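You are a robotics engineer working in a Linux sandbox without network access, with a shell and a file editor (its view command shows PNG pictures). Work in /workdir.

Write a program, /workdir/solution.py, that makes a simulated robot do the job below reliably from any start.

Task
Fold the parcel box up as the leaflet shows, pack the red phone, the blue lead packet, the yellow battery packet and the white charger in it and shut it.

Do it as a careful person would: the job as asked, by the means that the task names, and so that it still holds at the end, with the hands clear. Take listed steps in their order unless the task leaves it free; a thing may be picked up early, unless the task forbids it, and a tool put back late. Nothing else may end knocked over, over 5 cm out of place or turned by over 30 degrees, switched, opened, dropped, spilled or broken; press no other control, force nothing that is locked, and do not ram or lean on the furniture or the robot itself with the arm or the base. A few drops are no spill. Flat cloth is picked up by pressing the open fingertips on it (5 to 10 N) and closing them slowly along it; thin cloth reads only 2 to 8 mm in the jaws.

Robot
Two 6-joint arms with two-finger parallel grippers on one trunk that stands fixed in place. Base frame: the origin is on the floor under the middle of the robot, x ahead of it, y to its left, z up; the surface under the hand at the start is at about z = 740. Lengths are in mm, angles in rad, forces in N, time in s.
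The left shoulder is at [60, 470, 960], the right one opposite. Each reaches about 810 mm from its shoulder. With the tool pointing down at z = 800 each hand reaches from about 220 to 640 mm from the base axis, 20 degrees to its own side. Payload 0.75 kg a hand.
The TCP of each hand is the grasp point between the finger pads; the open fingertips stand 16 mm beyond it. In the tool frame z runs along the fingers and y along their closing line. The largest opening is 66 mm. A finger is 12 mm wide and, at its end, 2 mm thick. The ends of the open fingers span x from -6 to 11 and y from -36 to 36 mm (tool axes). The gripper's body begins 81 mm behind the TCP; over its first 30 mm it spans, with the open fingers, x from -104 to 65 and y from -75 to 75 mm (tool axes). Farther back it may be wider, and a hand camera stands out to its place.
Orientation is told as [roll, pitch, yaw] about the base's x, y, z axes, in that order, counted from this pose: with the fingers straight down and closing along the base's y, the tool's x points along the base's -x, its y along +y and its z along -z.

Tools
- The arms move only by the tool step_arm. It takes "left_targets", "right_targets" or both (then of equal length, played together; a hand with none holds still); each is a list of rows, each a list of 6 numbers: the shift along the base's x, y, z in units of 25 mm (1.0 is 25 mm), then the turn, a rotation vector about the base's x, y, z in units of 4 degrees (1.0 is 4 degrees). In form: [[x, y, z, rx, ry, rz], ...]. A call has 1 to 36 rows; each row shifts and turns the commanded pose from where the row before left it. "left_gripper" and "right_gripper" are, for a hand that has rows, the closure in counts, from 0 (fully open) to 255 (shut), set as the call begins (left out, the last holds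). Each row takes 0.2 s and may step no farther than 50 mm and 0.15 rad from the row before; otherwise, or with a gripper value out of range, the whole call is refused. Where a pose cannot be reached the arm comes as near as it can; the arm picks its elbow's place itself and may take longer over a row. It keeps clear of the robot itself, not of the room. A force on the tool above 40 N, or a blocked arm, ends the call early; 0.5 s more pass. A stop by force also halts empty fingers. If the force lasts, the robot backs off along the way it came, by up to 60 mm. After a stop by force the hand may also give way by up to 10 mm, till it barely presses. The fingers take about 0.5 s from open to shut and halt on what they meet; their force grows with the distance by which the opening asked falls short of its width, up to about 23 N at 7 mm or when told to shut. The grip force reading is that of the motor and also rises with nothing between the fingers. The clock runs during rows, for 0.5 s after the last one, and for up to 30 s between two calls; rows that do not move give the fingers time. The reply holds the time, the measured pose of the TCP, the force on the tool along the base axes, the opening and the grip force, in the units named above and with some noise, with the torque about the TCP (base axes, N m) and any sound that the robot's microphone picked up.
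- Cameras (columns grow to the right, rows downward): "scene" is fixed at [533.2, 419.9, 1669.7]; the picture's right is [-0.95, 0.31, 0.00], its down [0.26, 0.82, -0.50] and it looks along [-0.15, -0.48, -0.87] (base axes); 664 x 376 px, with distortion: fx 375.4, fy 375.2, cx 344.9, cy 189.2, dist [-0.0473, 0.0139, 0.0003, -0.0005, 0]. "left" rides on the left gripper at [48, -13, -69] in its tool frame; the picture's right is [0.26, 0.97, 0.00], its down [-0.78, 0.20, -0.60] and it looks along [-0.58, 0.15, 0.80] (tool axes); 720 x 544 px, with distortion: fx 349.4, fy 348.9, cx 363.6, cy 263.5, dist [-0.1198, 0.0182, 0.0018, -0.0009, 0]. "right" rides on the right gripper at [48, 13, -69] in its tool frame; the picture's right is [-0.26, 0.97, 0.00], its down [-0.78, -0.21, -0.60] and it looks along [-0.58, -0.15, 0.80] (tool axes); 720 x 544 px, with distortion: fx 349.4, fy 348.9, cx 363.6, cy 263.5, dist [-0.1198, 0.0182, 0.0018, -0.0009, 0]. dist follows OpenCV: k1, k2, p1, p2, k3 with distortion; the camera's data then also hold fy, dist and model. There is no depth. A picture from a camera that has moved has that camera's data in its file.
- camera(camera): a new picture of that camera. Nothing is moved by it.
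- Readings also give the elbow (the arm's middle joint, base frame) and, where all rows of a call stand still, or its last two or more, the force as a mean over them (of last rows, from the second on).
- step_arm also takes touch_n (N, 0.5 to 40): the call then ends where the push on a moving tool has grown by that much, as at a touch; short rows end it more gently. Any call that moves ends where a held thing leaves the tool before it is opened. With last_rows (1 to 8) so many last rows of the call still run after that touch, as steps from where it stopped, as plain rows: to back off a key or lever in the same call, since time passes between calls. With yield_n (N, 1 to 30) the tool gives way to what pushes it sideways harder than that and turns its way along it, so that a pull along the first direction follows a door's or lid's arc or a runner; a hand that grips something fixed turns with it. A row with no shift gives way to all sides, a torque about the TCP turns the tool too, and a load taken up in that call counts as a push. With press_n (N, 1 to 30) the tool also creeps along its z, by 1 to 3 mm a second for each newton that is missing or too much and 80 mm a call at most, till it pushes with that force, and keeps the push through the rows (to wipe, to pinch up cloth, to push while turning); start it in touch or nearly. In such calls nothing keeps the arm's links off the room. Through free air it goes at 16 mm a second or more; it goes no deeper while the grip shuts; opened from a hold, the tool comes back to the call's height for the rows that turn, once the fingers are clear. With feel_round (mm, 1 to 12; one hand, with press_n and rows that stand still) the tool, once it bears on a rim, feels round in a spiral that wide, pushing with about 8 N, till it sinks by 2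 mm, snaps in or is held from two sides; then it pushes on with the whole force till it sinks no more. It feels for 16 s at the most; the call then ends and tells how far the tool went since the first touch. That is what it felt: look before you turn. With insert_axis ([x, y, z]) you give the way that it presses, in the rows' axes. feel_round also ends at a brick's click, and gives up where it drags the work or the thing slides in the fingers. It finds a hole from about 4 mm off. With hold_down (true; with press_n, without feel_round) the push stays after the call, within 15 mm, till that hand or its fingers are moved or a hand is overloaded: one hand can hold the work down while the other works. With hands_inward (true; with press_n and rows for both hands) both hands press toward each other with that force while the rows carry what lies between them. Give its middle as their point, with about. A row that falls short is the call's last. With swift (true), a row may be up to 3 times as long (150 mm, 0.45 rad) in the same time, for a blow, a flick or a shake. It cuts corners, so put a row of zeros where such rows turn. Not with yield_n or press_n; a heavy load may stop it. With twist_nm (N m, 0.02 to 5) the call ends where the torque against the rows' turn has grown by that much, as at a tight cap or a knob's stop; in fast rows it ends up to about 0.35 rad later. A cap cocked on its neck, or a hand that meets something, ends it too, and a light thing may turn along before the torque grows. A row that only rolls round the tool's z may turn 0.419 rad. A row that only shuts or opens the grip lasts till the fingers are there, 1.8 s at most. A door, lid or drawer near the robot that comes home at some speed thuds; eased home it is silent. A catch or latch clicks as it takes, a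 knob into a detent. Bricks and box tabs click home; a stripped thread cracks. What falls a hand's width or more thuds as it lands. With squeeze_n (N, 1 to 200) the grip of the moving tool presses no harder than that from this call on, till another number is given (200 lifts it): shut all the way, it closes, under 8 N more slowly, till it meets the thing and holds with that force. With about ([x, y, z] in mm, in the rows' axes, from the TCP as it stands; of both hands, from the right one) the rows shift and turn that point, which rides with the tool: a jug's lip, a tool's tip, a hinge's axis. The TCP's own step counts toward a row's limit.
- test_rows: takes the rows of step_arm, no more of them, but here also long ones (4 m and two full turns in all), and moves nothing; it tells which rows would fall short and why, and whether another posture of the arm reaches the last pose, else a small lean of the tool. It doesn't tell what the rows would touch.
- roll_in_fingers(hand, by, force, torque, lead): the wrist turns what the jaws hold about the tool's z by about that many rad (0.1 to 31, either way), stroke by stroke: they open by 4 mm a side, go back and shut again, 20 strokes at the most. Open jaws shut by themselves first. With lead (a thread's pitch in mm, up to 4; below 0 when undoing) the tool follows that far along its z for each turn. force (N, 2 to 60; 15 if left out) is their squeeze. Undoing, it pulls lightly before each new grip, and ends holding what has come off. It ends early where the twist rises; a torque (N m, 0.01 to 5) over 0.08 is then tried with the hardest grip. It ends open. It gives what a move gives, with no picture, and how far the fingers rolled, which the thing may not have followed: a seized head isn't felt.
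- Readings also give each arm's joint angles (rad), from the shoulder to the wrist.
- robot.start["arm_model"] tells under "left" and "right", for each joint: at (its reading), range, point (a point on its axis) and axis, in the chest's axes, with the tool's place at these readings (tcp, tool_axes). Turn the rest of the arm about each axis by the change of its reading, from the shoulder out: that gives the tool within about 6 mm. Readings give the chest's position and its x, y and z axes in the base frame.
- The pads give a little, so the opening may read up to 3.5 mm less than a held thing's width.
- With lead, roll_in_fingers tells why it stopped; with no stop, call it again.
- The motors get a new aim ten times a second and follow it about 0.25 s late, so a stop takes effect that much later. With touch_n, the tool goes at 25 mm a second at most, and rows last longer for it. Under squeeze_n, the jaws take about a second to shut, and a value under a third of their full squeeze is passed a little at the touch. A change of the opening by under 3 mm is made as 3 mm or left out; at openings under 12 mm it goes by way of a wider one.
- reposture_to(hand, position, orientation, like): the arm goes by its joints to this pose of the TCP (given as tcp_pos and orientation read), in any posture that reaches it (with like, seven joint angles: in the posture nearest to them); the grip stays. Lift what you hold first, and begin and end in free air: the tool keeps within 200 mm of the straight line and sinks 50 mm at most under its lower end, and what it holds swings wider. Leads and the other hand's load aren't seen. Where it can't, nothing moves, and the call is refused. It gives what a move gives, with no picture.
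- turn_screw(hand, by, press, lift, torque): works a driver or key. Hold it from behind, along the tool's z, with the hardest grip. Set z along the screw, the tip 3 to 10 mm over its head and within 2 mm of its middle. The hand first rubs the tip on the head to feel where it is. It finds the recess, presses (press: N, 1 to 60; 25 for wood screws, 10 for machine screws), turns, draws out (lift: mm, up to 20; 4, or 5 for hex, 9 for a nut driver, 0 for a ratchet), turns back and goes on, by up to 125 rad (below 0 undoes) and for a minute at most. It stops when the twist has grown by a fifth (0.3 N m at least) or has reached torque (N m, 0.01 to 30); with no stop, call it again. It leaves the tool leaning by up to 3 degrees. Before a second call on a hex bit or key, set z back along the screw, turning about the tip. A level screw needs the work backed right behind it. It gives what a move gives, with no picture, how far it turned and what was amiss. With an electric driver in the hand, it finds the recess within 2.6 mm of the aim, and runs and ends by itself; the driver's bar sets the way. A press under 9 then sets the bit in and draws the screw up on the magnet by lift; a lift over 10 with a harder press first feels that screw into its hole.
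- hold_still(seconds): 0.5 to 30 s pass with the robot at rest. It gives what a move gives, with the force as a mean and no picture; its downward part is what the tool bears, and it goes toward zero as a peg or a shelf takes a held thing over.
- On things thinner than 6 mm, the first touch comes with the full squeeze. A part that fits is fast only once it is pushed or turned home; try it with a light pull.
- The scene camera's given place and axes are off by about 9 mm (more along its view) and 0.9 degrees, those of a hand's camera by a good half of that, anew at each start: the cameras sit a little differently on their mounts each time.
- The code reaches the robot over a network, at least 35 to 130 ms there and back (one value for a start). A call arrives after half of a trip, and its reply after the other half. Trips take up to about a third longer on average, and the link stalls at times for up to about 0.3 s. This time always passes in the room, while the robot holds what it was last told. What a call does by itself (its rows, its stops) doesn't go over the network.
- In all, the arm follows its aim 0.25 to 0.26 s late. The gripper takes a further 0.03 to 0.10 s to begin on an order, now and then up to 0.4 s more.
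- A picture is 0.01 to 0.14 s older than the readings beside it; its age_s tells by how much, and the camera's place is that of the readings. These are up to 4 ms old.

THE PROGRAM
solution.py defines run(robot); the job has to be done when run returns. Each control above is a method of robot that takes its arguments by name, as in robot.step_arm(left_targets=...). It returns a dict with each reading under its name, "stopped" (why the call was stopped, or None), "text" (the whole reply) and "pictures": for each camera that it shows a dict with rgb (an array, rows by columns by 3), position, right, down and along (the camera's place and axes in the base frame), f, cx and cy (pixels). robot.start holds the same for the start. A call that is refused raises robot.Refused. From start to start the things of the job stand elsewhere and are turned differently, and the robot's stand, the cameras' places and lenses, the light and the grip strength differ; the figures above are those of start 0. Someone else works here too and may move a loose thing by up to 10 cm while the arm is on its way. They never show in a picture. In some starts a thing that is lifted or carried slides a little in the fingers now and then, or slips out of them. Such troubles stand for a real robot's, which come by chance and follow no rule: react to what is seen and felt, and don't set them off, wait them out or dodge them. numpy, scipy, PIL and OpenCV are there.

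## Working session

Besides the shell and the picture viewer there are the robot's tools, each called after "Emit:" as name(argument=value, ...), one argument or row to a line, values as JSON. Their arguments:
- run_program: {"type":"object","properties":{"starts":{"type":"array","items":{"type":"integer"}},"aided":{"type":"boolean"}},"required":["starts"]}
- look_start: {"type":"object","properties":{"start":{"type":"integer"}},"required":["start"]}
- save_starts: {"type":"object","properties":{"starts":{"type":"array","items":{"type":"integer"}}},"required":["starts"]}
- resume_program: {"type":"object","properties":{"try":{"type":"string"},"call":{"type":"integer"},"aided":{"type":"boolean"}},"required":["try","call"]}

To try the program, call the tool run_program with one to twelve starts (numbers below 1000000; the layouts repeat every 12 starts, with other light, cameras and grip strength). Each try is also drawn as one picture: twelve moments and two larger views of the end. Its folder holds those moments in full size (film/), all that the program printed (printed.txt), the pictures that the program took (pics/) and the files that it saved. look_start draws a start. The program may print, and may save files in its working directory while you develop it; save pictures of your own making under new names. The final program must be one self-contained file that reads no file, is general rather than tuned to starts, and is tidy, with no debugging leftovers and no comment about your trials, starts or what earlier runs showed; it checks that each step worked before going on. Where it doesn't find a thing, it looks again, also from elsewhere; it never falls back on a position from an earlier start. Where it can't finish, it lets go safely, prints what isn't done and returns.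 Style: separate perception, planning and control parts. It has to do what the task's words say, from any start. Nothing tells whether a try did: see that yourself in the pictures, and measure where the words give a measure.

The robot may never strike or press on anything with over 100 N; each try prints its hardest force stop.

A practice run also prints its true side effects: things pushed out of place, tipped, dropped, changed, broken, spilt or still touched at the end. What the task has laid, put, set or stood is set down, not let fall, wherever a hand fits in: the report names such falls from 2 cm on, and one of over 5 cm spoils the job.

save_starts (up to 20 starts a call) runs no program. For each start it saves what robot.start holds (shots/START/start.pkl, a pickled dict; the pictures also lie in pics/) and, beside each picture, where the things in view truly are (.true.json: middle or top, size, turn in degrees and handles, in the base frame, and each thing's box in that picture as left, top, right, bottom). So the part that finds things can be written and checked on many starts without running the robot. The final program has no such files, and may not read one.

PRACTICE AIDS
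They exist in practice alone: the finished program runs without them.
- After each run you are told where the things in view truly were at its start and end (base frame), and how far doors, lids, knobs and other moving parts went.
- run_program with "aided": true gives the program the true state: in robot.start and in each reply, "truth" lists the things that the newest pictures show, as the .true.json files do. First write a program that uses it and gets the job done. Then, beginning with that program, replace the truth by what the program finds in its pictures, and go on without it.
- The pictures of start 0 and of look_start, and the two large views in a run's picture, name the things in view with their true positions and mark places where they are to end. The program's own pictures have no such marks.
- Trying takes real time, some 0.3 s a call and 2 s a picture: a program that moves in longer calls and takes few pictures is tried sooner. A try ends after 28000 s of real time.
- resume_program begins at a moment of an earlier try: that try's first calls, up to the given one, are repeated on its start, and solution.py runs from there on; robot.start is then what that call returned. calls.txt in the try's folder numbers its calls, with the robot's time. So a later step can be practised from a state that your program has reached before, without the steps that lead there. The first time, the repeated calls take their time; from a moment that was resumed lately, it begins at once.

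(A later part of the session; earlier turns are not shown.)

```bash
cd /workdir && cat src/c_plans.py
```

```text
# ======================================================================================
# Planning: where the box has to lie for a fold, which hands do it, and how they get there
# ======================================================================================

WORLD = Pose(np.zeros(3), np.eye(3))
FOREARM = block((-25, -25, 0), (25, 25, 300), 25)
SPOTS = np.array(list(itertools.product(range(260, 561, 15), range(-280, 221, 20), range(100, 261, 10))), float)
EASE, CONTENT = 22.0, 8.0
DRAG_POINTS = (("base", 0, 0), ("base", 60, 0), ("base", -60, 0), ("front wall", 0, -110), ("back wall", 0, 118),
               ("lid", 0, 170), ("lid", 0, 250))

Rehearsal = namedtuple("Rehearsal", "script postures shapes gap angles")


def gap(first, second):
    """About the least distance between two lists of (solid, pose) bodies; below zero where they overlap."""
    least = np.inf
    for bodies, others in ((first, second), (second, first)):
        points = np.concatenate([place(pose, solid.probes) for solid, pose in bodies])
        least = min(least, *(solid.distance((points - pose.p) @ pose.R).min() for solid, pose in others))
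    return least


def corners_of(bodies):
    return np.concatenate([place(pose, solid.corners) for solid, pose in bodies])


def box_shape(angles, frame=WORLD):
    return [(PANELS[name].solid, pose) for name, pose in panel_poses(angles, frame).items()]


def panel_grid(solid):
    low, high = solid.corners.min(0), solid.corners.max(0)
    axes = [np.linspace(low[k], high[k], int((high[k] - low[k]) / 34) + 2) for k in (0, 1)]
    points = np.array(list(itertools.product(*axes, [SKIN])))
    return np.concatenate([points[solid.distance(points) < 0.1], solid.corners[solid.corners[:, 2] > 0]])


PANEL_GRIDS = {name: panel_grid(part.solid) for name, part in PANELS.items()}


def box_points(angles):
    return np.concatenate([place(pose, PANEL_GRIDS[name]) for name, pose in panel_poses(angles).items()])


def unfolded(script, angles):
    """A script's actions with each hold spelt out."""
    for action in script:
        if isinstance(action, Hold):
            yield from landing(angles, action)
        else:
            yield action


def rehearse(script, angles):
    """Runs through a script in the mind: the hands' postures, the box's shapes, and how near the hands come."""
    angles, postures, now, least = dict(angles), [], {}, np.inf
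    widths, shapes = dict.fromkeys(SIDES, OPEN), [box_points(angles)]
    for action in unfolded(script(angles), angles):
        if isinstance(action, Expect):
            angles.update({name: span[1] for name, span in action.ranges.items()})
            shapes.append(box_points(angles))
        elif isinstance(action, Leave):
            now.pop(action.side, None)
        elif not isinstance(action, (Look, Take)):
            side = action.side
            if getattr(action, "grip", None) is not None and not getattr(action, "squeeze", None):
                widths[side] = action.grip
            for aim in action.aims if isinstance(action, Move) else [action.aim]:
                now[side] = hand_bodies(aim, widths[side])
                if not any(other == side and np.abs(aim.p - old.p).max() < 12 and np.abs(aim.R - old.R).max() < 0.15
                           and (old.force[2] < -5) == (aim.force[2] < -5) for other, old, _ in postures):
                    postures.append((side, aim, widths[side]))
                    if len(now) == 2:
                        least = min(least, gap(*now.values()))
    shape = np.concatenate(shapes)
    return Rehearsal(script, postures, shape[np.unique((shape / 15).round(), axis=0, return_index=True)[1]], least, angles)


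def joint_ease(q):
    """How far, as a length at the hand, the joints are from their limits and from a stretched arm."""
    stretch = 606 * (1 - np.cos((q[..., 2] - 0.196) / 2)) - 7
    limits = 150 * (np.minimum(q - JOINT_LOW - [0, 0, 0, 0, 0.1, 0], JOINT_HIGH - q).min(-1) - 0.04)
    return np.nan_to_num(np.minimum(stretch, limits), nan=-99)


class Planner:
    """Judges work at many spots at once. Ease is the least room left anywhere, in mm: work needs more than zero."""

    def __init__(self, belief):
        self.belief, self.table = belief, belief.table

    def frames(self, spots):
        return on_table(spots, self.belief.x[HEIGHT])

    def room(self, points, margin=4):
        """The least distance of each set of points from the robot's deck and from what stands round the table."""
        deck = np.maximum(points[..., 0] - DECK.corners[:, 0].max(), np.abs(points[..., 2] - 801) - 32)
        return np.minimum(deck - 4, self.table.clearance(points) - margin).min(-1)

    def thing_map(self, without=None):
        """For each cell of the table, as bits, the things that lie on it or close by."""
        bits = np.zeros(self.table.SHAPE, np.uint8)
        for name, body in zip(self.belief.things, self.belief.thing_bodies()):
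            if name != without:
                bits[grow(self.table.under([body]), 2)] |= 1 << list(THINGS).index(name)
        return bits

    def things_met(self, bits, points):
        low = points[..., 2] < self.belief.x[HEIGHT] + 36
        return np.bitwise_or.reduce(self.table.at(bits, points) * low, -1)

    def judge_hand(self, side, aim, width, frames, bits):
        tips = compose(frames, aim)
        ease = joint_ease(joints_for(side, tips, self.belief.calibration(side)))
        met, fit = np.zeros(len(ease), np.uint8), ease > -20
        points = place(Pose(frames.p[fit], frames.R[fit]), corners_of(hand_bodies(aim, width)))
        ease[fit], met[fit] = np.minimum(ease[fit], self.room(points)), self.things_met(bits, points)
        if aim.force[2] < -5:
            ease = np.minimum(ease, self.table.at(self.table.inset, tips.p) - 15)
        return ease, met

    def judge_box(self, shape, frames, bits):
        points = place(frames, shape)
        support = self.table.at(self.table.inset, place(frames, PANELS["base"].solid.corners)).min(-1) + 45
        return np.minimum(self.room(points, 12), support), self.things_met(bits, points)

    def judge(self, postures, shape, spots, bits):
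        """The ease at each spot, and the things in the way there."""
        ease, met = np.full(len(spots), EASE), np.zeros(len(spots), np.uint8)
        for posture in [*postures, None][:len(postures) + (shape is not None)]:
            live = ease > -20
            frames = self.frames(spots[live])
            part, more = self.judge_hand(*posture, frames, bits) if posture else self.judge_box(shape, frames, bits)
            ease[live], met[live] = np.minimum(ease[live], part), met[live] | more
        return ease, met

    def judge_options(self, rehearsals, spots, bits):
        """For each spot the best of a step's options: its number, its ease and the things in its way."""
        ease, met = zip(*(self.judge(option.postures, option.shapes, spots, bits) for option in rehearsals))
        ease = np.minimum(ease, np.array([option.gap for option in rehearsals])[:, None] + 4)
        best = (ease - 6 * np.bitwise_count(met)).argmax(0)
        return best, ease[best, np.arange(len(spots))], np.array(met)[best, np.arange(len(spots))]

    def rehearse_step(self, step, angles):
        rehearsals = sorted((rehearse(script, angles) for script in step.options), key=lambda option: -min(option.gap, 25))
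        return [option for option in rehearsals if option.gap > min(6, rehearsals[0].gap - 3)]

    def work_spot(self, steps):
        """Where the box is to lie for the first step, and for as many after it as can be.

        Returns that spot or, where the box can stay, the script to use; and the things that are in the way."""
        here, bits = self.belief.spot, self.thing_map()
        rehearsals = self.rehearse_step(steps[0], self.belief.angles())
        (option,), (present,), (met,) = self.judge_options(rehearsals, here[None], bits)
        stay = None, rehearsals[option].script, met
        if present >= CONTENT and not met:
            return stay
        spots, least, blocked = SPOTS, np.full(len(SPOTS), EASE), np.zeros(len(SPOTS), np.uint8)
        for count, step in enumerate(steps):
            if count:
                rehearsals = self.rehearse_step(step, rehearsals[0].angles)
            _, ease, more = self.judge_options(rehearsals, spots, bits)
            ease = np.minimum(ease, least)
            if count and ease.max() < min(CONTENT + 4, least.max() - 1):
                break
            keep = ease > min(CONTENT, ease.max() - 1)
            spots, least, blocked = spots[keep], ease[keep], (blocked | more)[keep]
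        way = np.hypot(*(spots - here)[:, :2].T) + 2 * np.abs(wrap(spots[:, 2] - here[2]))
        merit = least - 3.0 * np.bitwise_count(blocked) - 0.015 * way
        best = merit.argmax()
        if present > 0 and min(present, CONTENT + 4) - 3.0 * np.bitwise_count(met) > merit[best] - 3:
            return stay
        if least[best] < 0:
            raise Trouble(f"there is no place on the table at which the hands can {steps[0].name}")
        return spots[best], None, blocked[best]

    def drag(self, goal):
        """A hold for dragging the box toward the goal: the hold, the spots on the way, and the things in it."""
        start, bits, angles = self.belief.spot, self.thing_map(), self.belief.angles()
        change = np.r_[(goal - start)[:2], wrap(goal[2] - start[2])]
        share = np.linspace(0, 1, int(np.abs(change * [1, 1, 3]).max() / 12) + 3)[:, None]
        ways = start + change * (share + np.array([0, 1, -1])[:, None, None] * share * (1 - share) * [1, 1, -1])
        spots, best = ways.reshape(-1, 3), (-np.inf,)
        for point in DRAG_POINTS:
            if point[0] == "front wall" and angles["front wall"] > 3 or point[0] == "base" and self.belief.packed:
                continue
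            holds = [Hold(side, *point, azimuth, lean, spin, OPEN, 18) for side in SIDES for azimuth in range(0, 360, 45)
                     for lean, spin in ((0, 0), (15, 0), (15, 180), (30, 0), (30, 180))]
            lifted = {name: angles[name] for name in flattened(holds[0])}
            pressed = {**angles, **dict.fromkeys(lifted, 0.0)}
            standing = [body for body in box_shape(pressed) if corners_of([body])[:, 2].max() > 12]
            room, touched = self.judge_box(box_points(pressed), self.frames(spots), bits)
            room, touched = room - min(room[0] - 4, 0), touched & ~touched[0]
            cost = np.hypot(*point[1:]) / (25 if self.belief.packed else 100) + sum(lifted.values()) / 5
            for hold in holds:
                aim = hold_aim(hold, {}, 0, hold.force)
                ease, met = self.judge_hand(hold.side, aim, OPEN, self.frames(spots), bits)
                if ease[0] < 1:
                    continue
                above = raised(hold_aim(hold, lifted, 8), 55)
                first = self.judge_hand(hold.side, above, OPEN, self.frames(spots[:1]), bits)[0]
                ease = np.minimum.accumulate(np.minimum(np.minimum(ease, first), room).reshape(ways.shape[:2]), 1)
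                for k, count in enumerate((ease > 1).sum(1)):
                    blocked = np.bitwise_or.reduce((met | touched).reshape(ways.shape[:2])[k, :count])
                    merit = 60 * count / len(share) + min(ease[k, count - 1], 15) - 8.0 * np.bitwise_count(blocked)
                    merit -= bool(k) + hold.lean / 15 + cost
                    if count > 2 and merit > best[0] and not (standing and min(
                            gap(hand_bodies(pose, OPEN), standing) for pose in (aim, raised(aim, 40))) < 6):
                        best = merit, hold, ways[k, :count], blocked
        if len(best) == 1:
            raise Trouble("no hand can drag the box")
        return best[1:]

    def grasps(self, name):
        """The ways to take a thing where it lies, the best first."""
        spots, bits, found = np.array([self.belief.things[name]]), self.thing_map(), []
        others = [body for other, body in zip(self.belief.things, self.belief.thing_bodies()) if other != name]
        for grasp in itertools.starmap(Grasp, itertools.product(SIDES, (90, -90), (0, 8, 15, 22, 30), (0, 180))):
            aims = [grasp_aim(name, grasp, rise) for rise in (0, CARRY)]
            ease = self.judge([(grasp.side, aim, OPEN) for aim in aims], None, spots, bits)[0][0]
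            if ease > 0:
                hand = hand_bodies(carried(self.frames(spots[0]), aims[0]), grasp_opening(name))
                ease = min(ease, gap(hand, others + self.belief.box_bodies()) + 6)
            if ease > 0:
                found.append((min(ease, 12) - grasp.lean / 30, grasp))
        return [grasp for _, grasp in sorted(found, reverse=True)]

    def pull(self, name):
        """How to slide a thing under the fingertips to where it can be taken: a grasp on its top, and its way."""
        here, bits = self.belief.things[name], self.thing_map(name)
        taken = (bits > 0) | self.table.under(self.belief.box_bodies())
        room = np.minimum(ndimage.distance_transform_edt(~taken) * self.table.CELL, self.table.inset + 10)
        moves = np.array([(*along(length, heading), spin) for length in (35, 60, 90, 130)
                          for heading in range(0, 360, 15) for spin in (0, 30, -30)])
        ways = here + moves[:, None] * np.linspace(0, 1, 7)[:, None]
        free = self.table.at(room, place(self.frames(ways), THING_SOLIDS[name].probes)).min(-1)[:, 1:].min(-1)
        takes = [self.judge([(grasp.side, grasp_aim(name, grasp, rise), OPEN) for rise in (0, CARRY)], None, ways[:, -1], bits)[0]
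                 for grasp in itertools.starmap(Grasp, itertools.product(SIDES, (90, -90), (0, 15), (0,)))]
        worth, best = np.minimum(3 * free - 3, np.max(takes, 0)), (0,)
        for grasp in itertools.starmap(Grasp, itertools.product(SIDES, range(0, 360, 20), (15, 25, 35), (0, 180))):
            postures = [(grasp.side, pull_aim(name, grasp, rise), PULL_OPENING) for rise in (0, CARRY)]
            if self.judge(postures, None, here[None], bits)[0][0] > 0:
                ease = self.judge(postures, None, ways.reshape(-1, 3), bits)[0].reshape(ways.shape[:2]).min(1)
                merit = np.minimum(worth, ease + 8) * (ease > 0) - np.abs(moves) @ (0.02, 0.02, 0.08) - grasp.lean / 30
                if merit.max() > best[0]:
                    best = merit.max(), grasp, ways[merit.argmax()]
        return best[1:]

    def stow_step(self, name):
        """The step that packs a thing: each way to take it, with each way round that leaves the hand room in the box."""
        takes, options, box = {}, [], box_shape(self.belief.angles())[1:]
        for grasp in self.grasps(name):
            takes.setdefault(grasp._replace(azimuth=0), grasp)
        for take, azimuth in itertools.product(takes.values(), (90, -90)):
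            aims = [carried(berth_frame(name), grasp_aim(name, take._replace(azimuth=azimuth), rise)) for rise in (0, 40, CARRY)]
            if min(gap(hand_bodies(aim, THINGS[name].size[0] + 4), box) for aim in aims) > -3:
                options += variants(stow, [name], [take], [azimuth])
        return Step(f"pack the {name}", {}, options)

    def free_spot(self, name, grasps, box_spots):
        """One of the grasps, and a place for the thing that is clear of the others and of the box at all its spots."""
        bits = self.thing_map(name)
        taken = bits > 0
        for spot in box_spots:
            taken |= self.table.under(box_shape(self.belief.angles(), self.frames(spot)))
            taken |= self.table.under(box_shape({name: self.belief.angle(name) * (name not in ("back wall", "lid"))
                                                 for name in HINGES}, self.frames(spot)))
        room = np.minimum(ndimage.distance_transform_edt(~taken) * self.table.CELL - 25, self.table.inset - 10)
        here = self.belief.things[name]
        spots = np.array(list(itertools.product(range(240, 700, 20), range(-500, 501, 20), range(0, 360, 30))), float)
        spots = spots[self.table.at(room, spots) > THINGS[name].size[0] / 2]
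        free = self.table.at(room, place(self.frames(spots), THING_SOLIDS[name].probes)).min(-1)
        cost = 0.02 * np.hypot(*(spots - here)[:, :2].T) + 0.01 * np.abs(wrap(spots[:, 2] - here[2]))
        best = (-np.inf,)
        for grasp in grasps[:6] if len(spots) else []:
            postures = [(grasp.side, grasp_aim(name, grasp, rise), OPEN) for rise in (0, 110)]
            ease = np.minimum(self.judge(postures, None, spots, bits)[0], free)
            merit = np.where(ease > 0, ease - cost, -np.inf)
            if merit.max() > best[0] + 2:
                best = merit.max(), grasp, spots[merit.argmax()]
        if len(best) == 1:
            raise Trouble(f"there is no free place for the {name}")
        return best[1:]

    def arm_bodies(self, side, q, width):
        tip, places, _ = arm_chain(side, q, self.belief.calibration(side))
        z = (places[4] - places[2]) / np.linalg.norm(places[4] - places[2])
        x = np.cross(UP, z) / np.linalg.norm(np.cross(UP, z))
        return hand_bodies(tip, width) + [(FOREARM, Pose(places[2], np.c_[x, np.cross(z, x), z]))]

    def clearances(self, side, q, width, other, load=None):
        """How clear an arm is of the other one, of the box and the things, of the table and of the room."""
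        bodies = self.arm_bodies(side, q, width)
        if load:
            bodies.append((load[0], compose(bodies[-2][1], load[1])))
        points = np.concatenate([place(pose, solid.probes) for solid, pose in bodies])
        return np.array([gap(bodies, other), gap(bodies, self.belief.box_bodies() + self.belief.thing_bodies()),
                         points[:, 2].min() - self.belief.x[HEIGHT], self.room(points)])

    def route(self, side, start, goal, width, other, load=None):
        """Joint postures that lead from start to goal through free air; load is a held (solid, pose in the tip frame)."""
        calibration = self.belief.calibration(side)

        def above(q, height):
            tip = tip_pose(side, q, calibration)
            home = np.r_[(SHOULDER[side] - tip.p)[:2], 0]
            lifted = [joints_for(side, Pose(tip.p + height * UP + pull * home, tip.R), calibration) for pull in (0, 0.08, 0.16)]
            return next(([q] for q in lifted if joint_ease(q) > -5), [])

        def clear(q):
            return self.clearances(side, q, width, other, load)

        wanted = np.minimum(np.minimum(clear(start), clear(goal)) - 2, (25, 18, 25, 10))
        ways = [[], *([*above(start, a), *above(goal, b)] for a, b in ((50, 50), (120, 120), (190, 190))),
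                *([*above(start, a), PARK, *above(goal, b)] for a, b in ((60, 60), (130, 130), (200, 200), (20, 130), (130, 20)))]
        best = -np.inf, None
        for way in ways:
            postures, lack = [], np.inf
            for a, b in itertools.pairwise([start, *way, goal]):
                tips = tip_pose(side, a), tip_pose(side, b)
                count = int(max(np.abs(b - a).max() / 0.1, np.linalg.norm(tips[1].p - tips[0].p) / 26,
                                np.linalg.norm(turn_vector(tips[1].R @ tips[0].R.T)) / 0.095)) + 1
                postures += [a + (b - a) * (k + 1) / count for k in range(count)]
            for q in postures[:-1]:
                lack = min(lack, (clear(q) - wanted).min())
                if lack < min(best[0], 0):
                    break
            if lack >= 0:
                return postures
            best = max(best, (lack, postures), key=lambda result: result[0])
        if best[0] < -12:
            raise Trouble(f"the {side} hand finds no free way")
        return best[1]

    def viewpoints(self, side, target, width, other):
        """Postures from which a hand's camera sees the target between its fingers."""
        for azimuth, lean, height in itertools.product(range(0, 360, 45), (0, 20), (170, 240)):
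            R = tool(azimuth, lean)
            q = joints_for(side, Pose(target - R @ (-25 - 0.25 * height, 0, height), R), self.belief.calibration(side))
            if joint_ease(q) > 3 and self.clearances(side, q, width, other).min() > 25:
                yield q


# A posture, the same for both arms, that is high and close to the arm's own shoulder.
PARK = np.array([0.3, -0.55, 1.85, 0.0, 1.45, 0.0])
```

```bash
cd /workdir && cat src/d_control.py
```

```text
# ======================================================================================
# Control
# ======================================================================================

class Stopped(Trouble):
    """The robot ended a move early."""


def weight_torques(side, q):
    """What the arm's own weight asks of each joint, in N m."""
    tip, places, axes = arm_chain(side, q)
    centres = [*(places[1:5] + places[2:6]) / 2, tip.p + tip.R @ [-10, 0, -121]]
    torques = np.zeros(6)
    for last, (centre, mass) in enumerate(zip(centres, (0.8, 0.35, 0.4, 0.15, 0.65)), 2):
        torques[:last] += (axes * np.cross(centre - places, -9.81e-3 * mass * UP)).sum(1)[:last]
    return torques


def tcp_pose(side, q):
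    tip = tip_pose(side, q)
    return Pose(tip.p - TIP_AHEAD * tip.R[:, 2], tip.R)


def joints_at_tcp(side, tcp, near):
    """The joint angles at a pose of the TCP; those given as near where the pose doesn't settle them."""
    q = joints_for(side, Pose(tcp.p + TIP_AHEAD * tcp.R[:, 2], tcp.R))
    return q if np.abs(q - near).max() < 0.3 else near


class Arm:
    """Turns wanted joint angles and tool forces into rows, making up for sag, friction and the joints' give.

    A Kalman filter learns how far the robot's commanded pose is from the one kept here (shift and turn), each
    joint's friction, and a small shift that holds only near the present posture."""

    SAG = np.array([0, 3.3, 1.45, 12, 13, 0]) * 1e-3
    GIVE = 1 / np.array([130, 250, 400, 80, 80, 10.0])
    FRICTION = np.array([2.7, 18, 6.5, 2.3, 3.5, 3.4]) * 1e-3
    SCATTER = np.array([1, 2, 2, 1.5, 2, 2]) * 1e-3
    SHIFT, TURN, RUB, LOCAL = slice(0, 3), slice(3, 6), slice(6, 12), slice(12, 15)

    def __init__(self, side, reply):
        self.side = side
        self.read(reply)
        self.slip, self.learnt_at = np.zeros(6), self.q
        self.x = np.r_[np.zeros(6), self.FRICTION, np.zeros(3)]
        self.P = np.diag(np.r_[np.zeros(6), 0.25 * self.FRICTION, np.ones(3)] ** 2)
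        self.restart()

    def read(self, reply):
        coarse = np.delete(reply[self.side + "_joint angles"], 2)
        R = Rotation.from_euler("xyz", reply[self.side + "_orientation"]).as_matrix() @ DOWN
        fine = joints_at_tcp(self.side, Pose(np.array(reply[self.side + "_tcp_pos"]), R), coarse)
        self.q = fine if np.abs(fine - coarse).max() < 0.01 else coarse
        self.width = reply[self.side + "_gripper_width"]

    def restart(self):
        """Takes the robot's command to lie where the arm stands."""
        self.command = tcp_pose(self.side, self.q - self.SAG * weight_torques(self.side, self.q))
        self.goal, self.loaded, self.wrench = self.q.copy(), self.q.copy(), np.zeros(6)
        self.x[:6], self.P[:6], self.P[:, :6] = 0, 0, 0
        self.P[:6, :6] = np.diag([5.0] * 3 + [0.015] * 3) ** 2

    def fade(self, q):
        return np.exp(-2 * np.linalg.norm((q - self.learnt_at)[:3]))

    def rubbing(self, weights):
        """The share of each joint's friction that is at work; the shoulder's grows with its load."""
        return self.slip * [1, 0.45 + abs(weights[1]) / 11.8, 1, 1, 1, 1]

    def row(self, goal, wrench):
        q = goal + self.GIVE * (jacobian(self.side, goal).T @ wrench) * 1e-3
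        self.slip = np.clip(self.slip + (q - self.loaded) / 0.003, -1, 1)
        self.goal, self.loaded, self.wrench = goal, q, wrench
        weights = weight_torques(self.side, q)
        wanted = tcp_pose(self.side, q - self.SAG * weights + self.x[self.RUB] * self.rubbing(weights))
        shift = wanted.p - self.x[self.SHIFT] - self.fade(q) * self.x[self.LOCAL] - self.command.p
        spin = turn_vector(wanted.R @ turn(-self.x[self.TURN]) @ self.command.R.T)
        share = 1 / max(np.linalg.norm(shift) / 49, np.linalg.norm(spin) / 0.147, 1)
        self.command = Pose(self.command.p + share * shift, turn(share * spin) @ self.command.R)
        return (share * np.r_[shift / 25, np.degrees(spin) / 4]).tolist()

    def learn(self):
        """Learns from where the arm came to rest in free air."""
        fade, self.learnt_at = self.fade(self.q), self.q
        keep = np.r_[np.ones(12), [fade] * 3]
        self.x, self.P = keep * self.x, np.outer(keep, keep) * self.P + np.diag(1 - keep ** 2)
        command = Pose(self.command.p + self.x[self.SHIFT] + self.x[self.LOCAL], self.command.R @ turn(self.x[self.TURN]))
        told, weights = joints_at_tcp(self.side, command, self.q), weight_torques(self.side, self.q)
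        miss = self.q - (told + self.SAG * weights - self.x[self.RUB] * self.rubbing(weights))
        if told is self.q or np.abs(miss).max() > 0.06:
            return
        inverse = np.linalg.pinv(jacobian(self.side, told))
        H = np.c_[inverse[:, :3], inverse[:, 3:] @ command.R, -np.diag(self.rubbing(weights)), inverse[:, :3]]
        noise = np.diag(self.SCATTER ** 2 + (self.x[self.RUB] * (1 - np.abs(self.slip))) ** 2)
        noise += inverse @ np.diag([0.3] * 3 + [0.005] * 3) ** 2 @ inverse.T
        gain = self.P @ H.T @ np.linalg.inv(H @ self.P @ H.T + noise)
        self.x = self.x + gain @ miss
        self.P = self.P - gain @ H @ self.P


class Rig:
    """Plays paths on the robot's arms and takes its pictures."""

    def __init__(self, robot):
        self.robot, self.gains, self.clicks = robot, {}, 0
        self.arms = {side: Arm(side, robot.start) for side in SIDES}

    def view(self, side, reply=None):
        picture = (reply or self.robot.camera(camera=side))["pictures"][side]
        self.gains[side] = grey_balance(picture["rgb"], self.gains.get(side))
        return View(side, picture, {side: arm.q for side, arm in self.arms.items()},
                    {side: arm.width for side, arm in self.arms.items()}, self.gains[side])

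    def play(self, side, path, grip=None, squeeze=None, free=False, carrying=False):
        """Follows a list of (joint angles, wrench). Card that slides out of the fingers doesn't end it."""
        orders = {} if grip is None else {side + "_gripper": int(np.clip(255 * (1 - grip / OPEN), 0, 255))}
        if orders or squeeze:
            orders["squeeze_n"] = squeeze or 200
        other = self.arms[OTHER[side]]
        paths, kept = {side: path}, (other.goal, other.wrench)
        done = losses = 0
        while done < len(path):
            rows = {name + "_targets": [self.arms[name].row(*point) for point in points[done:done + 36]]
                    for name, points in paths.items()}
            reply = self.robot.step_arm(**rows, **orders)
            self.clicks += reply["text"].count("click")
            for arm in self.arms.values():
                arm.read(reply)
            stopped = reply["stopped"]
            if not stopped:
                done += 36
                continue
            if "measured one" in stopped:
                for arm in self.arms.values():
                    arm.restart()
            row = re.search(r"row (\d+)", stopped)
            if carrying or "left the tool" not in stopped or not row or losses > 2:
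                raise Stopped(f"the {side} arm was stopped ({stopped})")
            done, losses = done + int(row.group(1)) - 1, losses + 1
            paths[other.side] = [kept] * len(path)
        if free:
            self.arms[side].learn()


class Hands:
    """Carries out the actions of scripts, and keeps the belief up to date by looking."""

    def __init__(self, rig, belief, planner):
        self.rig, self.belief, self.planner = rig, belief, planner
        self.angles = belief.angles()
        self.touching = dict.fromkeys(SIDES, False)
        self.holds = dict.fromkeys(SIDES)
        self.loads = dict.fromkeys(SIDES)
        self.pressed_down = {side: {} for side in SIDES}

    def tip(self, side):
        return tip_pose(side, self.rig.arms[side].q, self.belief.calibration(side))

    def aimed(self, side):
        return tip_pose(side, self.rig.arms[side].goal, self.belief.calibration(side))

    def joints(self, side, pose):
        q = joints_for(side, pose, self.belief.calibration(side))
        if joint_ease(q) < -6.5:
            raise Trouble(f"the {side} hand can't reach the work")
        return q

    def bodies(self, side):
        arm = self.rig.arms[side]
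        return self.planner.arm_bodies(side, arm.q, arm.width)

    def follow(self, side, aims, grip=None, squeeze=None, pace=8, wait=0, free=False):
        """Moves on straight lines through aims that are told in the base frame."""
        arm, path = self.rig.arms[side], []
        start, wrench = self.aimed(side), arm.wrench
        for aim in aims:
            shift, spin = aim.p - start.p, turn_vector(aim.R @ start.R.T)
            more = np.r_[aim.force, np.cross(aim.R @ aim.point, aim.force)] - wrench
            count = int(max(np.linalg.norm(shift) / pace, np.linalg.norm(spin) / 0.075, np.linalg.norm(more[:3]) / 5.01)) + 1
            for share in np.arange(1, count + 1) / count:
                q = self.joints(side, Pose(start.p + share * shift, turn(share * spin) @ start.R))
                if np.abs(q - (path[-1][0] if path else arm.goal)).max() > 1:
                    raise Trouble(f"the {side} wrist can't follow the work")
                path.append((q, wrench + share * more))
            start, wrench = aim, wrench + more
        if not free and not self.touching[side]:
            self.belief.jostle()
        if grip:
            self.loads[side] = None
        self.touching[side], self.holds[side] = True, None
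        self.rig.play(side, path + path[-1:] * round(wait / 0.2), grip, squeeze, free, bool(self.loads[side]))
        self.touching[side] = not free

    def push(self, side, aim, wait):
        force, held = aim.force, 0.0
        for _ in range(14):
            lag = place(aim, [aim.point])[0] - place(self.tip(side), [aim.point])[0]
            if abs(lag @ aim.force) > 1.5:
                force = force + 0.6 * lag
                force *= min(1, 22 / np.linalg.norm(force))
            else:
                held += 1.5
            if held >= wait:
                break
            self.follow(side, [aim._replace(force=force)], wait=0.8)
        self.follow(side, [raised(aim, 0)])

    def withdraw(self, side, grip=None):
        """Backs a hand out of touch along its fingers, or upward where the arm can't do that."""
        if not self.touching[side]:
            return
        self.belief.suppose({name: (0, angle / 3, angle + 6) for name, angle in self.pressed_down[side].items()})
        self.pressed_down[side] = {}
        tip = self.aimed(side)
        here = Aim(*tip, np.zeros(3), np.zeros(3))
        back, home = -tip.R[:, 2], SHOULDER[side] - tip.p
        for way in (90 * back, 50 * back + 50 * UP, 90 * UP + 0.08 * home, 50 * back, 50 * UP + 0.1 * home, 0.15 * home):
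            if joint_ease(joints_for(side, Pose(tip.p + way, tip.R), self.belief.calibration(side))) > -4:
                return self.follow(side, [here, here, here._replace(p=tip.p + way)], grip, pace=12, free=True)
        raise Trouble(f"the {side} hand can't back away")

    def travel(self, side, q, grip=None):
        """Goes to a posture through free air; the other hand makes way unless it is at work."""
        self.withdraw(side)
        arm, other = self.rig.arms[side], OTHER[side]
        width = max(arm.width, grip or 0)
        idle = not self.touching[other] and not self.parked(other) and q is not PARK
        if idle and gap(self.planner.arm_bodies(side, q, width), self.bodies(other)) < 45:
            self.park(other)
        try:
            postures = self.planner.route(side, arm.goal, q, width, self.bodies(other), self.loads[side])
        except Trouble:
            if not idle:
                raise
            self.park(other)
            postures = self.planner.route(side, arm.goal, q, width, self.bodies(other), self.loads[side])
        self.rig.play(side, [(q, np.zeros(6)) for q in postures], grip, None, True, bool(self.loads[side]))

    def parked(self, side):
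        return np.abs(self.rig.arms[side].goal - PARK).max() < 0.1

    def park(self, side):
        if not self.parked(side):
            self.travel(side, PARK)

    def observe(self, side):
        """Takes a picture and corrects the belief by it; returns the view, and whether it showed the box."""
        view = self.rig.view(side)
        self.belief.take_in(view, self.loads[side])
        borne = self.belief.update(view)
        self.angles.update(self.belief.angles())
        return view, borne > 8

    def tour(self, side, target, count):
        """Takes a hand to one after another of the postures from which it sees the target."""
        arm = self.rig.arms[side]
        obstacle = self.bodies(OTHER[side]) if self.touching[OTHER[side]] else self.planner.arm_bodies(OTHER[side], PARK, OPEN)
        postures = list(self.planner.viewpoints(side, target, arm.width, obstacle))
        for _ in range(count):
            postures = [q for q in postures if np.linalg.norm(q - arm.goal) > 0.7]
            if not postures:
                return
            self.travel(side, min(postures, key=lambda q: np.linalg.norm(q - arm.goal)))
            yield

    def look(self, side, hinges=()):
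        def unknown():
            return [name for name in hinges if name in self.belief.unsure]

        if hinges and not unknown():
            return
        seen = not self.parked(side) and self.observe(side)[1]
        for _ in range(2):
            if seen and not unknown():
                return
            name = (unknown() or ["base"])[0]
            target = place(panel_poses(self.angles, self.belief.frame)[name], PANELS[name].solid.corners).mean(0)
            for _ in self.tour(side, target, 3):
                seen = self.observe(side)[1] or seen
                if seen and name not in self.belief.unsure:
                    break
        if not seen or unknown():
            raise Trouble(f"the {(unknown() or ['box'])[0]} can't be made out")

    def approach(self, side, aim, grip):
        for _ in range(4):
            goal = carried(self.belief.frame, aim)
            self.travel(side, self.joints(side, goal), grip)
            if self.observe(side)[1]:
                if np.linalg.norm(carried(self.belief.frame, aim).p - goal.p) < 15:
                    return
            else:
                for _ in self.tour(side, self.belief.frame.p, 3):
                    if self.observe(side)[1]:
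                        break
                else:
                    raise Trouble("the box can't be made out")
                if np.linalg.norm(carried(self.belief.frame, aim).p - goal.p) < 6:
                    return self.travel(side, self.joints(side, carried(self.belief.frame, aim)))
        raise Trouble("the box doesn't stay in its place")

    def hold(self, hold):
        if self.holds[hold.side] == hold and self.rig.arms[hold.side].wrench.any():
            return
        for side in SIDES:
            self.withdraw(side)
        self.look(hold.side, flattened(hold))
        lifted = {name: self.angles[name] for name in flattened(hold) if self.angles[name] > 4}
        self.perform(landing(self.angles, hold))
        self.holds[hold.side], self.pressed_down[hold.side] = hold, lifted

    def slide(self, side, aim, way):
        """Carries a pressing aim along with the frame of what it presses on, through a list of spots."""
        aims = [carried(on_table(spot, self.belief.x[HEIGHT]), aim) for spot in way]
        pulls = [(b.p - a.p) / max(np.linalg.norm(b.p - a.p), 6) * -0.35 * aim.force[2] for a, b in itertools.pairwise(aims)]
        self.follow(side, [aim._replace(force=aim.force + pull) for aim, pull in zip(aims[1:], pulls)] + aims[-1:], pace=13)

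    def drag(self, hold, way):
        """Slides the box along a list of spots, unless it turns out not to lie at the first."""
        self.park(OTHER[hold.side])
        self.hold(hold)
        offset = self.belief.spot - way[0]
        if np.abs(offset).max() < 15:
            self.belief.x[SPOT] = way[-1]
            self.belief.loosen(SPOT, (6, 6, 3))
            self.slide(hold.side, hold_aim(hold, {}, 0, hold.force), way + offset * np.linspace(1, 0, len(way))[:, None])
        self.withdraw(hold.side)
        self.look(hold.side)

    def hover(self, name, side, aim, grip):
        """Goes to an aim in a thing's frame and takes a close look; returns the frame as it is seen from there."""
        expected = self.belief.things[name]
        self.travel(side, self.joints(side, carried(on_table(expected, self.belief.x[HEIGHT]), aim)), grip)
        view = self.rig.view(side)
        self.belief.take_in(view)
        if not self.belief.find_on_table(name, [view]):
            del self.belief.things[name]
            raise Trouble(f"the {name} is no longer where it was")
        if np.abs(self.belief.things[name] - expected).max() > 18:
            raise Trouble(f"the {name} has been moved")
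        return on_table(self.belief.things[name], self.belief.x[HEIGHT])

    def pull(self, name, grasp, way):
        side = grasp.side
        frame = self.hover(name, side, pull_aim(name, grasp, CARRY), OPEN)
        self.follow(side, [carried(frame, pull_aim(name, grasp, 10))], PULL_OPENING, pace=12, free=True)
        self.follow(side, [carried(frame, pull_aim(name, grasp, 0, force)) for force in (0, 10)], pace=4)
        offset, self.belief.things[name] = self.belief.things[name] - way[0], way[-1]
        self.slide(side, pull_aim(name, grasp, 0, 10), way + offset * np.linspace(1, 0, len(way))[:, None])
        self.withdraw(side)

    def take(self, name, grasp):
        side, aim = grasp.side, grasp_aim(name, grasp)
        frame = self.hover(name, side, raised(aim, CARRY), OPEN)
        self.follow(side, [carried(frame, raised(aim, 30))], grasp_opening(name), pace=14, free=True)
        self.follow(side, [carried(frame, aim)], pace=6)
        self.follow(side, [carried(frame, aim)], SHUT, wait=0.8)
        if abs(self.rig.arms[side].width + 1.5 - THINGS[name].size[0]) > 5:
            raise Trouble(f"the fingers missed the {name}")
        self.loads[side] = THING_SOLIDS[name], Pose(-aim.p @ aim.R, aim.R.T)
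        del self.belief.things[name]
        self.follow(side, [carried(frame, raised(aim, CARRY))], pace=10, free=True)

    def perform(self, script, frame=None):
        """Runs a script that is told in the box frame, or else in the given frame."""
        for action in script:
            here = frame or self.belief.frame
            if isinstance(action, Move):
                self.follow(action.side, [carried(here, aim) for aim in action.aims], *action[2:])
            elif isinstance(action, Push):
                self.push(action.side, carried(here, action.aim), action.wait)
            elif isinstance(action, Approach):
                self.approach(*action)
            elif isinstance(action, Hold):
                self.hold(action)
            elif isinstance(action, Take):
                self.take(*action)
            elif isinstance(action, Leave):
                self.park(action.side)
            elif isinstance(action, Look):
                self.look(*action)
            else:
                self.belief.suppose(action.ranges)
                self.angles.update(self.belief.angles())
```

```bash
cd /workdir && cat src/e_job.py dev/hook.py dev/build.py dev/dry2.py dev/lib.py
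```

```text
# ======================================================================================
# The job
# ======================================================================================

# Postures from which the hand cameras see the whole table: hand, place of the tip, azimuth and lean.
SURVEY = (("right", (450, -100, 1000), 180, 0), ("right", (420, -400, 1050), 90, 0), ("right", (380, -260, 1050), -90, 0),
          ("left", (420, 60, 1000), -90, 5), ("left", (380, 330, 1040), -90, 0), ("left", (480, 200, 1040), 0, 0),
          ("left", (430, 150, 1040), 90, 0))


class Job:
    """Goes through the steps, checks each, and does again what hasn't worked."""

    def __init__(self, robot):
        self.rig, self.belief = Rig(robot), Belief()
        self.planner = Planner(self.belief)
        self.hands = Hands(self.rig, self.belief, self.planner)

    def overviews(self, stops, lower=0):
        for side, tip, azimuth, lean in stops:
            self.hands.travel(side, joints_for(side, Pose(tip - lower * UP, tool(azimuth, lean))), OPEN)
            yield self.rig.view(side)

    def survey(self):
        """Calibrates the cameras and finds the blank, the table and the things."""
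        views = [self.rig.view(side, self.rig.robot.start) for side in SIDES]
        for view in views:
            self.belief.fit_fingers(view)
        prior = self.belief.x.copy(), self.belief.P.copy()
        for lower in (0, 40):
            self.belief.x, self.belief.P = prior[0].copy(), prior[1].copy()
            views = views[-2:] + list(self.overviews(SURVEY, lower))
            if self.belief.find_blank(views) > 100:
                break
        else:
            raise Trouble("the flat box is nowhere to be seen")
        self.belief.map_table(views)
        for name in THINGS:
            self.belief.find_on_table(name, views)
        self.belief.map_table(views)

    def locate(self, name, side="left", near=None):
        """Looks for a thing that isn't known to be on the table or in the box: first near a place, then everywhere."""
        def close_views():
            for _ in self.hands.tour(side, np.r_[near[:2], self.belief.x[HEIGHT]], 3):
                yield self.hands.observe(side)[0]

        if name in self.belief.things or name in self.belief.packed:
            return
        for view in itertools.chain(close_views() if near is not None else [], self.overviews(SURVEY[::-1], 30)):
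            if self.belief.find_in_box(name, [view]) or self.belief.find_on_table(name, [view]):
                return
        raise Trouble(f"the {name} is nowhere to be seen")

    def bring_near(self, name):
        """Pulls a thing to where a hand can take it, if need be; returns whether one can now."""
        if not self.planner.grasps(name):
            plan = self.planner.pull(name)
            if plan:
                self.hands.pull(name, *plan)
        return bool(self.planner.grasps(name))

    def move_aside(self, blocked, spots):
        """Takes the first of the things that are in the way to a place clear of the box at all these spots."""
        name = next(name for k, name in enumerate(THINGS) if blocked >> k & 1)
        if not self.bring_near(name):
            raise Trouble(f"no hand can take the {name}")
        grasp, spot = self.planner.free_spot(name, self.planner.grasps(name), spots)
        frame = on_table(spot, self.belief.x[HEIGHT])
        self.hands.take(name, grasp)
        self.hands.travel(grasp.side, self.hands.joints(grasp.side, carried(frame, grasp_aim(name, grasp, CARRY))))
        self.hands.perform(set_down(name, grasp, frame), WORLD)
        self.belief.things[name] = spot

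    def arrange(self, steps):
        """Brings the box to where the first step, and as many after it as can be, is within reach; returns its script."""
        for _ in range(12):
            goal, script, blocked = self.planner.work_spot(steps)
            if script and not blocked:
                return script
            spots = [self.belief.spot]
            if goal is not None:
                hold, way, crossed = self.planner.drag(goal)
                blocked, spots = blocked | crossed, [*way, goal]
            for side in SIDES:
                self.hands.withdraw(side)
            if blocked:
                self.move_aside(blocked, np.array(spots))
            else:
                self.hands.drag(hold, way)
        raise Trouble("the box can't be brought within reach")

    def recover(self, trouble, hinges=()):
        """Lets go after a mishap and finds out how things stand."""
        print(f"Trying again: {trouble}.")
        last = {side: self.hands.tip(side).p for side in SIDES if self.hands.loads[side]}
        self.let_go()
        self.belief.loosen(SPOT, (6, 6, 3))
        self.belief.suppose({name: (-10, self.belief.angle(name), 124) for name in hinges})
        self.hands.look("left")
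        self.hands.look("left", hinges)
        for name in THINGS:
            self.locate(name, *next(iter(last.items()), ()))

    def fold(self, steps):
        """Does the first of these steps."""
        step = steps[0]

        def lack():
            return max(least - self.belief.angle(name) for name, least in step.least.items())

        for attempt in range(4):
            try:
                self.hands.perform(self.arrange(steps)(self.hands.angles))
            except Trouble as trouble:
                self.recover(trouble, list(step.least))
            if lack() <= 3 * attempt:
                return
        raise Trouble(f"could not {step.name}")

    def pack_next(self):
        """Packs the first thing that can be taken."""
        waiting = [name for name in THINGS if name not in self.belief.packed]
        name = next((name for name in waiting if self.bring_near(name)), waiting[0])
        steps = [self.planner.stow_step(other) for other in sorted(waiting, key=name.__ne__)]
        if not steps[0].options:
            raise Trouble(f"no hand can take the {name}")
        self.hands.perform(self.arrange([step for step in steps if step.options])(self.hands.angles))
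        side = min(SIDES, key=lambda side: np.linalg.norm(self.hands.tip(side).p - self.belief.frame.p))
        if not self.belief.find_in_box(name, [self.hands.observe(side)[0]]):
            self.locate(name, side, self.belief.frame.p)

    def pack(self):
        for _ in range(14):
            for name in THINGS:
                self.locate(name)
            if len(self.belief.packed) == len(THINGS):
                return
            try:
                self.pack_next()
            except Trouble as trouble:
                self.recover(trouble)
        raise Trouble("could not pack the " + " and the ".join(name for name in THINGS if name not in self.belief.packed))

    def let_go(self):
        for side in SIDES:
            self.hands.withdraw(side, OPEN)
            self.hands.loads[side] = None

    def tasks(self):
        """All that has to be done, in order, as (name, function)."""
        yield "find the box and the things", self.survey
        for k, step in enumerate(FOLDING):
            yield step.name, lambda k=k: self.fold(FOLDING[k:])
        yield "pack the things", self.pack
        for k, step in enumerate(CLOSING):
            yield step.name, lambda k=k: self.fold(CLOSING[k:])


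def run(robot):
    job = Job(robot)
    tasks = list(job.tasks())
    try:
        while tasks:
            tasks[0][1]()
            del tasks[0]
        print("The box is packed and shut.")
    except (Trouble, robot.Refused) as trouble:
        print(f"Giving up: {trouble}. Not done: {'; '.join(name for name, _ in tasks)}.")
    try:
        job.let_go()
        for side in SIDES:
            job.hands.park(side)
    except (Trouble, robot.Refused) as trouble:
        print(f"The hands stay where they are: {trouble}.")
import pickle, time, zlib, traceback, os
np.set_printoptions(precision=0, suppress=True, linewidth=250)
def short(k): return ''.join(w[0] for w in k.split()) if ' ' in k else k
class Proxy:
    def __init__(s, robot, n=0): s.r=robot; s.start=robot.start; s.Refused=robot.Refused; s.n=n; s.truth={}; s.last=robot.start; s.note(robot.start)
    def note(s, r):
        if r.get('truth'): s.truth={t['name'].replace('parcel box ','').replace('lid wing','wing').replace('lid flap','flap'):t for t in r['truth']}
    def __getattr__(s, name):
        def call(**k):
            r=getattr(s.r,name)(**k); s.n+=1; s.last=r; s.note(r)
            extra=[l for l in r['text'].split('\n') if l.startswith('heard')]
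            if r['stopped'] or extra: LOG(f"#{s.n} ! {(r['stopped'] or '')[:90]} {extra}")
            return r
        return call
def LOG(*a):
    with open('log.txt','a') as f: print(*a,file=f)
def dev_run(robot, resume=None, stop=None, fix=True):
    P=Proxy(robot); job=Job(P); first=0; looks=[]; T0=time.time()
    if resume:
        first=resume[1]; P.n,state=pickle.loads(zlib.decompress(open(f'/workdir/runs/{resume[0]}/task{first}.z','rb').read()))
        for obj,d in zip((job.rig,job.belief,job.belief.table,job.hands),state): vars(obj).update(d)
    b,h,rig=job.belief,job.hands,job.rig
    def state(): return [{k:v for k,v in vars(o).items() if k not in('robot','rig','belief','planner','table') and not callable(v)} for o in (rig,b,b.table,h)]
    def errs():
        T=P.truth; o=''
        if 'parcel box' in T: t=T['parcel box']; o=f"d{np.r_[b.spot[:2]-t['centre'][:2],wrap(b.spot[2]-t['yaw'])]} "
        return o+' '.join(f"{short(k)}={T[k]['now']:.0f}"+(f"({b.angle(k):.0f}{'?'*(k in b.unsure)})" if abs(b.angle(k)-T[k]['now'])>2.5 or k in b.unsure else '') for k in HINGES if k in T and (abs(T[k]['now'])>2 or abs(b.angle(k))>2))
    view0=rig.view
    def view(side,reply=None):
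        v=view0(side,reply)
        looks.append(dict(n=P.n,side=side,joints=v.joints,widths=v.widths,gains=rig.gains[side],truth=P.truth,load=h.loads[side],belief=pickle.dumps({k:v for k,v in vars(b).items() if k!='table' and not callable(v)})))
        return v
    rig.view=view; obs0=h.observe
    def observe(side):
        t=time.process_time(); v,ok=obs0(side); LOG(f"#{P.n} look {side[0]} {'ok' if ok else 'BAD'} {errs()}"+(f' t{time.process_time()-t:.0f}' if time.process_time()-t>4 else ''))
        if fix:
            for k in HINGES:
                if k in P.truth and k not in b.unsure and abs(P.truth[k]['now']-b.angle(k))>6 and b.doubt(k)>0: b.expect(k,P.truth[k]['now'],3); LOG('   FIXED',k)
            h.angles.update(b.angles())
        return v,ok
    h.observe=observe; fol0=h.follow
    def follow(side,aims,*a,**k):
        fol0(side,aims,*a,**k); f=b.frame; arm=rig.arms[side]; tip=h.tip(side)
        LOG(f"#{P.n}   {side[0]} {(tip.p-f.p)@f.R} e{(tip.p-aims[-1].p)@f.R} F{np.array(P.last[side+'_ft_force'])@f.R} ff{aims[-1].force@f.R} w{arm.width:.0f} g{P.last[side+'_grasp_force']:.0f}")
    h.follow=follow
    def traced(obj,name,say):
        f0=getattr(obj,name)
        def f(*a):
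            r=f0(*a); LOG(f'#{P.n} {name}',say(r,*a)); return r
        setattr(obj,name,f)
    def thing(r,name,views):
        t=P.truth.get(name); s=b.things.get(name)
        return name,r,s,b.packed.get(name),t and (t['centre'],t['yaw'],t['tilt'])
    traced(b,'find_on_table',thing); traced(b,'find_in_box',thing)
    traced(h,'drag',lambda r,hold,way:(tuple(hold),way[0],way[-1],b.spot)); traced(h,'hold',lambda r,hold:(*hold[:7],b.spot))
    rec0=job.recover
    def recover(t,*a): LOG(f'#{P.n} TROUBLE',t); rec0(t,*a)
    job.recover=recover; marks=[]
    try:
        for k,(name,f) in list(enumerate(job.tasks()))[first:stop]:
            open(f'task{k}.z','wb').write(zlib.compress(pickle.dumps((P.n,state())))); LOG(f'== {k} {name} #{P.n} t{time.time()-T0:.0f}'); marks.append(k)
            f()
        print('DONE')
    except Exception as e:
        print('FAILED in',marks[-1],repr(e)); LOG('FAILED',traceback.format_exc())
    try:
        open(f'task{marks[-1]+1}.z','wb').write(zlib.compress(pickle.dumps((P.n,state())))); LOG(f'== end #{P.n} t{time.time()-T0:.0f}')
        job.let_go()
        for side in SIDES: h.park(side)
    except Exception as e: print('let go',repr(e))
    pickle.dump(looks,open('looks.pkl','wb'))
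"""build.py final | build.py dev 'resume=(run,task),stop=N,fix=False'"""
import glob,sys
src=''.join(open(f).read() for f in sorted(glob.glob('/workdir/src/*.py')))
if sys.argv[1]=='final': open('/workdir/solution.py','w').write(src)
else:
    src+='\n'+open('/workdir/dev/hook.py').read()
    open('/workdir/solution.py','w').write(f"import sys,types\nSRC={src!r}\ndef run(robot):\n    m=sys.modules['prog']=types.ModuleType('prog'); import linecache; linecache.cache['prog']=(0,None,SRC.splitlines(True),'prog'); exec(compile(SRC,'prog','exec'),m.__dict__); m.dev_run(robot,{' '.join(sys.argv[2:])})\n")
"""kinematic dry run of the whole job on a surveyed scene"""
exec(open('/workdir/dev/lib.py').read())
import traceback
def dry(s,verbose=False):
    class A:
        def __init__(a,side): a.side=side; a.q=a.goal=PARK.copy(); a.wrench=np.zeros(6); a.width=66.
    class R:
        def __init__(r): r.arms={h:A(h) for h in SIDES}; r.calls=r.rows=r.pics=0; r.worst=[99,99]
        def view(r,side,reply=None): r.pics+=1
        def play(r,side,path,grip=None,squeeze=None,free=False,carrying=False):
            a=r.arms[side]; r.calls+=-(-len(path)//36); r.rows+=len(path)
            if grip is not None and not squeeze or grip==0: a.width=grip if grip or not r.thing else r.thing
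            for q,w in path[::3]+path[-1:]:
                c=job.planner.clearances(side,q,a.width,job.hands.bodies(OTHER[side])); r.worst=np.minimum(r.worst,c[[0,3]])
            a.q=a.goal=path[-1][0]; a.wrench=path[-1][1]
    job=Job.__new__(Job); job.rig=rig=R(); job.belief=b=scene(s); job.planner=Planner(b); job.hands=h=Hands(rig,b,job.planner); job.done=[]; rig.thing=0
    def observe(side): rig.pics+=1; b.unsure={}; return None,True
    h.observe=observe; b.take_in=lambda *a:None
    def fot(name,v): rig.thing=THINGS[name].size[0]-1; return True
    def fib(name,v): rig.thing=0; b.packed[name]=np.r_[THINGS[name].berth,0]; return True
    b.find_on_table=fot; b.find_in_box=fib; out=[]
    d0=h.drag
    def drag(hold,way): out.append(f'  drag {hold.side[0]} {hold.panel}{hold.x},{hold.y} az{hold.azimuth} l{hold.lean} s{hold.spin} -> {way[-1].round()}'); d0(hold,way)
    h.drag=drag; m0=job.move_aside
    def aside(bl,sp): old=dict(b.things); m0(bl,sp); out.extend(f'  aside {n} {old[n].round()} -> {b.things[n].round()}' for n in old if (old[n]!=b.things[n]).any()); rig.thing=0
    job.move_aside=aside; p0=h.pull
    def pull(n,g,way): out.append(f'  pull {n} {tuple(g)} {way[0].round()} -> {way[-1].round()}'); p0(n,g,way); rig.thing=0
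    h.pull=pull
    def rec(t,*a): raise RuntimeError(t)
    job.recover=rec; T=time.time()
    for name,f in list(job.tasks())[1:]:
        t=time.time(); rig.worst=[99,99]
        try: f()
        except Exception as e:
            out.append(f'FAIL {name}: {e}')
            if verbose or not isinstance(e,(RuntimeError,Trouble)): out.append(traceback.format_exc()[-900:])
            break
        if verbose or rig.worst[0]<5 or rig.worst[1]<0: out.append(f'{name} t{time.time()-t:.0f} gap/room {rig.worst}')
    print(f'== {s} {scene(s).spot.round()} calls {rig.calls} rows {rig.rows} pics {rig.pics} t{time.time()-T:.0f}\n'+'\n'.join(out),flush=True)
    return job
if __name__=='__main__':
    for s in sys.argv[1:]: dry(int(s.rstrip('v')),s.endswith('v'))
import glob,pickle,sys,time
for f in sorted(glob.glob('/workdir/src/*.py')): exec(compile(open(f).read(),f,'exec'))
np.set_printoptions(precision=1,suppress=True,linewidth=200)
def qstart(r,h):
    p=np.array(r[h+'_tcp_pos']); R=Rotation.from_euler('xyz',r[h+'_orientation']).as_matrix()@DOWN
    return joints_for(h,Pose(p+16*R[:,2],R))
def startview(st,h):
    pic=st['pictures'][h]; return View(h,pic,{s:qstart(st,s) for s in SIDES},{s:st[s+'_gripper_width'] for s in SIDES},grey_balance(pic['rgb']))
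def img(v):
    t=np.exp(v.light); r=t*(1/3-v.green/3+v.warm/2); b=t*(1/3-v.green/3-v.warm/2); g=t*(1/3+2*v.green/3)
    im=np.clip(np.dstack([b,g,r]),0,255); im=255*(im/255)**.75; im[v.hidden]*=[1,.6,.6]; return im.astype('u1')
def draw(b,v,x=None,k=.6,tag=''):
    x=b.x if x is None else x; im=cv2.resize(img(v),None,fx=k,fy=k,interpolation=cv2.INTER_AREA); e,s=b.support(v,x)
    for uv,t,q in zip(e.uv,e.on_table,s): cv2.circle(im,tuple((uv*k*4).astype(int)),5,((0,255,0) if t else (255,255,0)) if q>.4 else (0,0,255),-1,cv2.LINE_AA,2)
    im=im[::-1,::-1].copy(); cv2.putText(im,tag,(3,14),0,.45,(0,255,255),1,cv2.LINE_AA); return im
def sheet(ims,cols,path='/workdir/w/a.png'):
    ims=list(ims)
    while len(ims)%cols: ims.append(0*ims[0])
    cv2.imwrite(path,np.vstack([np.hstack(ims[i:i+cols]) for i in range(0,len(ims),cols)]))
def views_of(run,s,name='survey.pkl'):
    D=pickle.load(open(f'/workdir/runs/{run}_start{s}/{name}','rb')); G={}; V=[]
    for e in D:
        G[e['c']]=grey_balance(e['pic']['rgb'],G.get(e['c'])); V.append(View(e['c'],e['pic'],e['q'],e['width'],G[e['c']]))
    return D,V
def truth0(s):
    import json
    T={}
    for f in glob.glob(f'/workdir/shots/{s}/pics/*.true.json'):
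        for t in json.load(open(f))['things']: T[t['name']]=t
    return T
def scene(s):
    b=Belief(); b.x,b.P,b.things,t=pickle.load(open(f'/workdir/w/scene{s}.pkl','rb')); vars(b.table).update(t); return b
def mapimg(b,tag='',extra=()):
    t=b.table; im=np.zeros(t.SHAPE+(3,),'u1'); im[t.headroom<0]=(0,0,120); im[t.bare]=150; im[t.under(b.box_bodies())]=(90,150,200); im[t.under(b.thing_bodies())]=(255,80,0); im[(195-50)//5]=(0,255,0)
    for bodies,c in extra: m=t.under(bodies); im[m&~shrink(m,1)]=c
    im=cv2.resize(im[::-1,::-1],None,fx=1.5,fy=1.5,interpolation=cv2.INTER_NEAREST); cv2.putText(im,tag,(3,14),0,.45,(0,255,255),1,cv2.LINE_AA); return im
```

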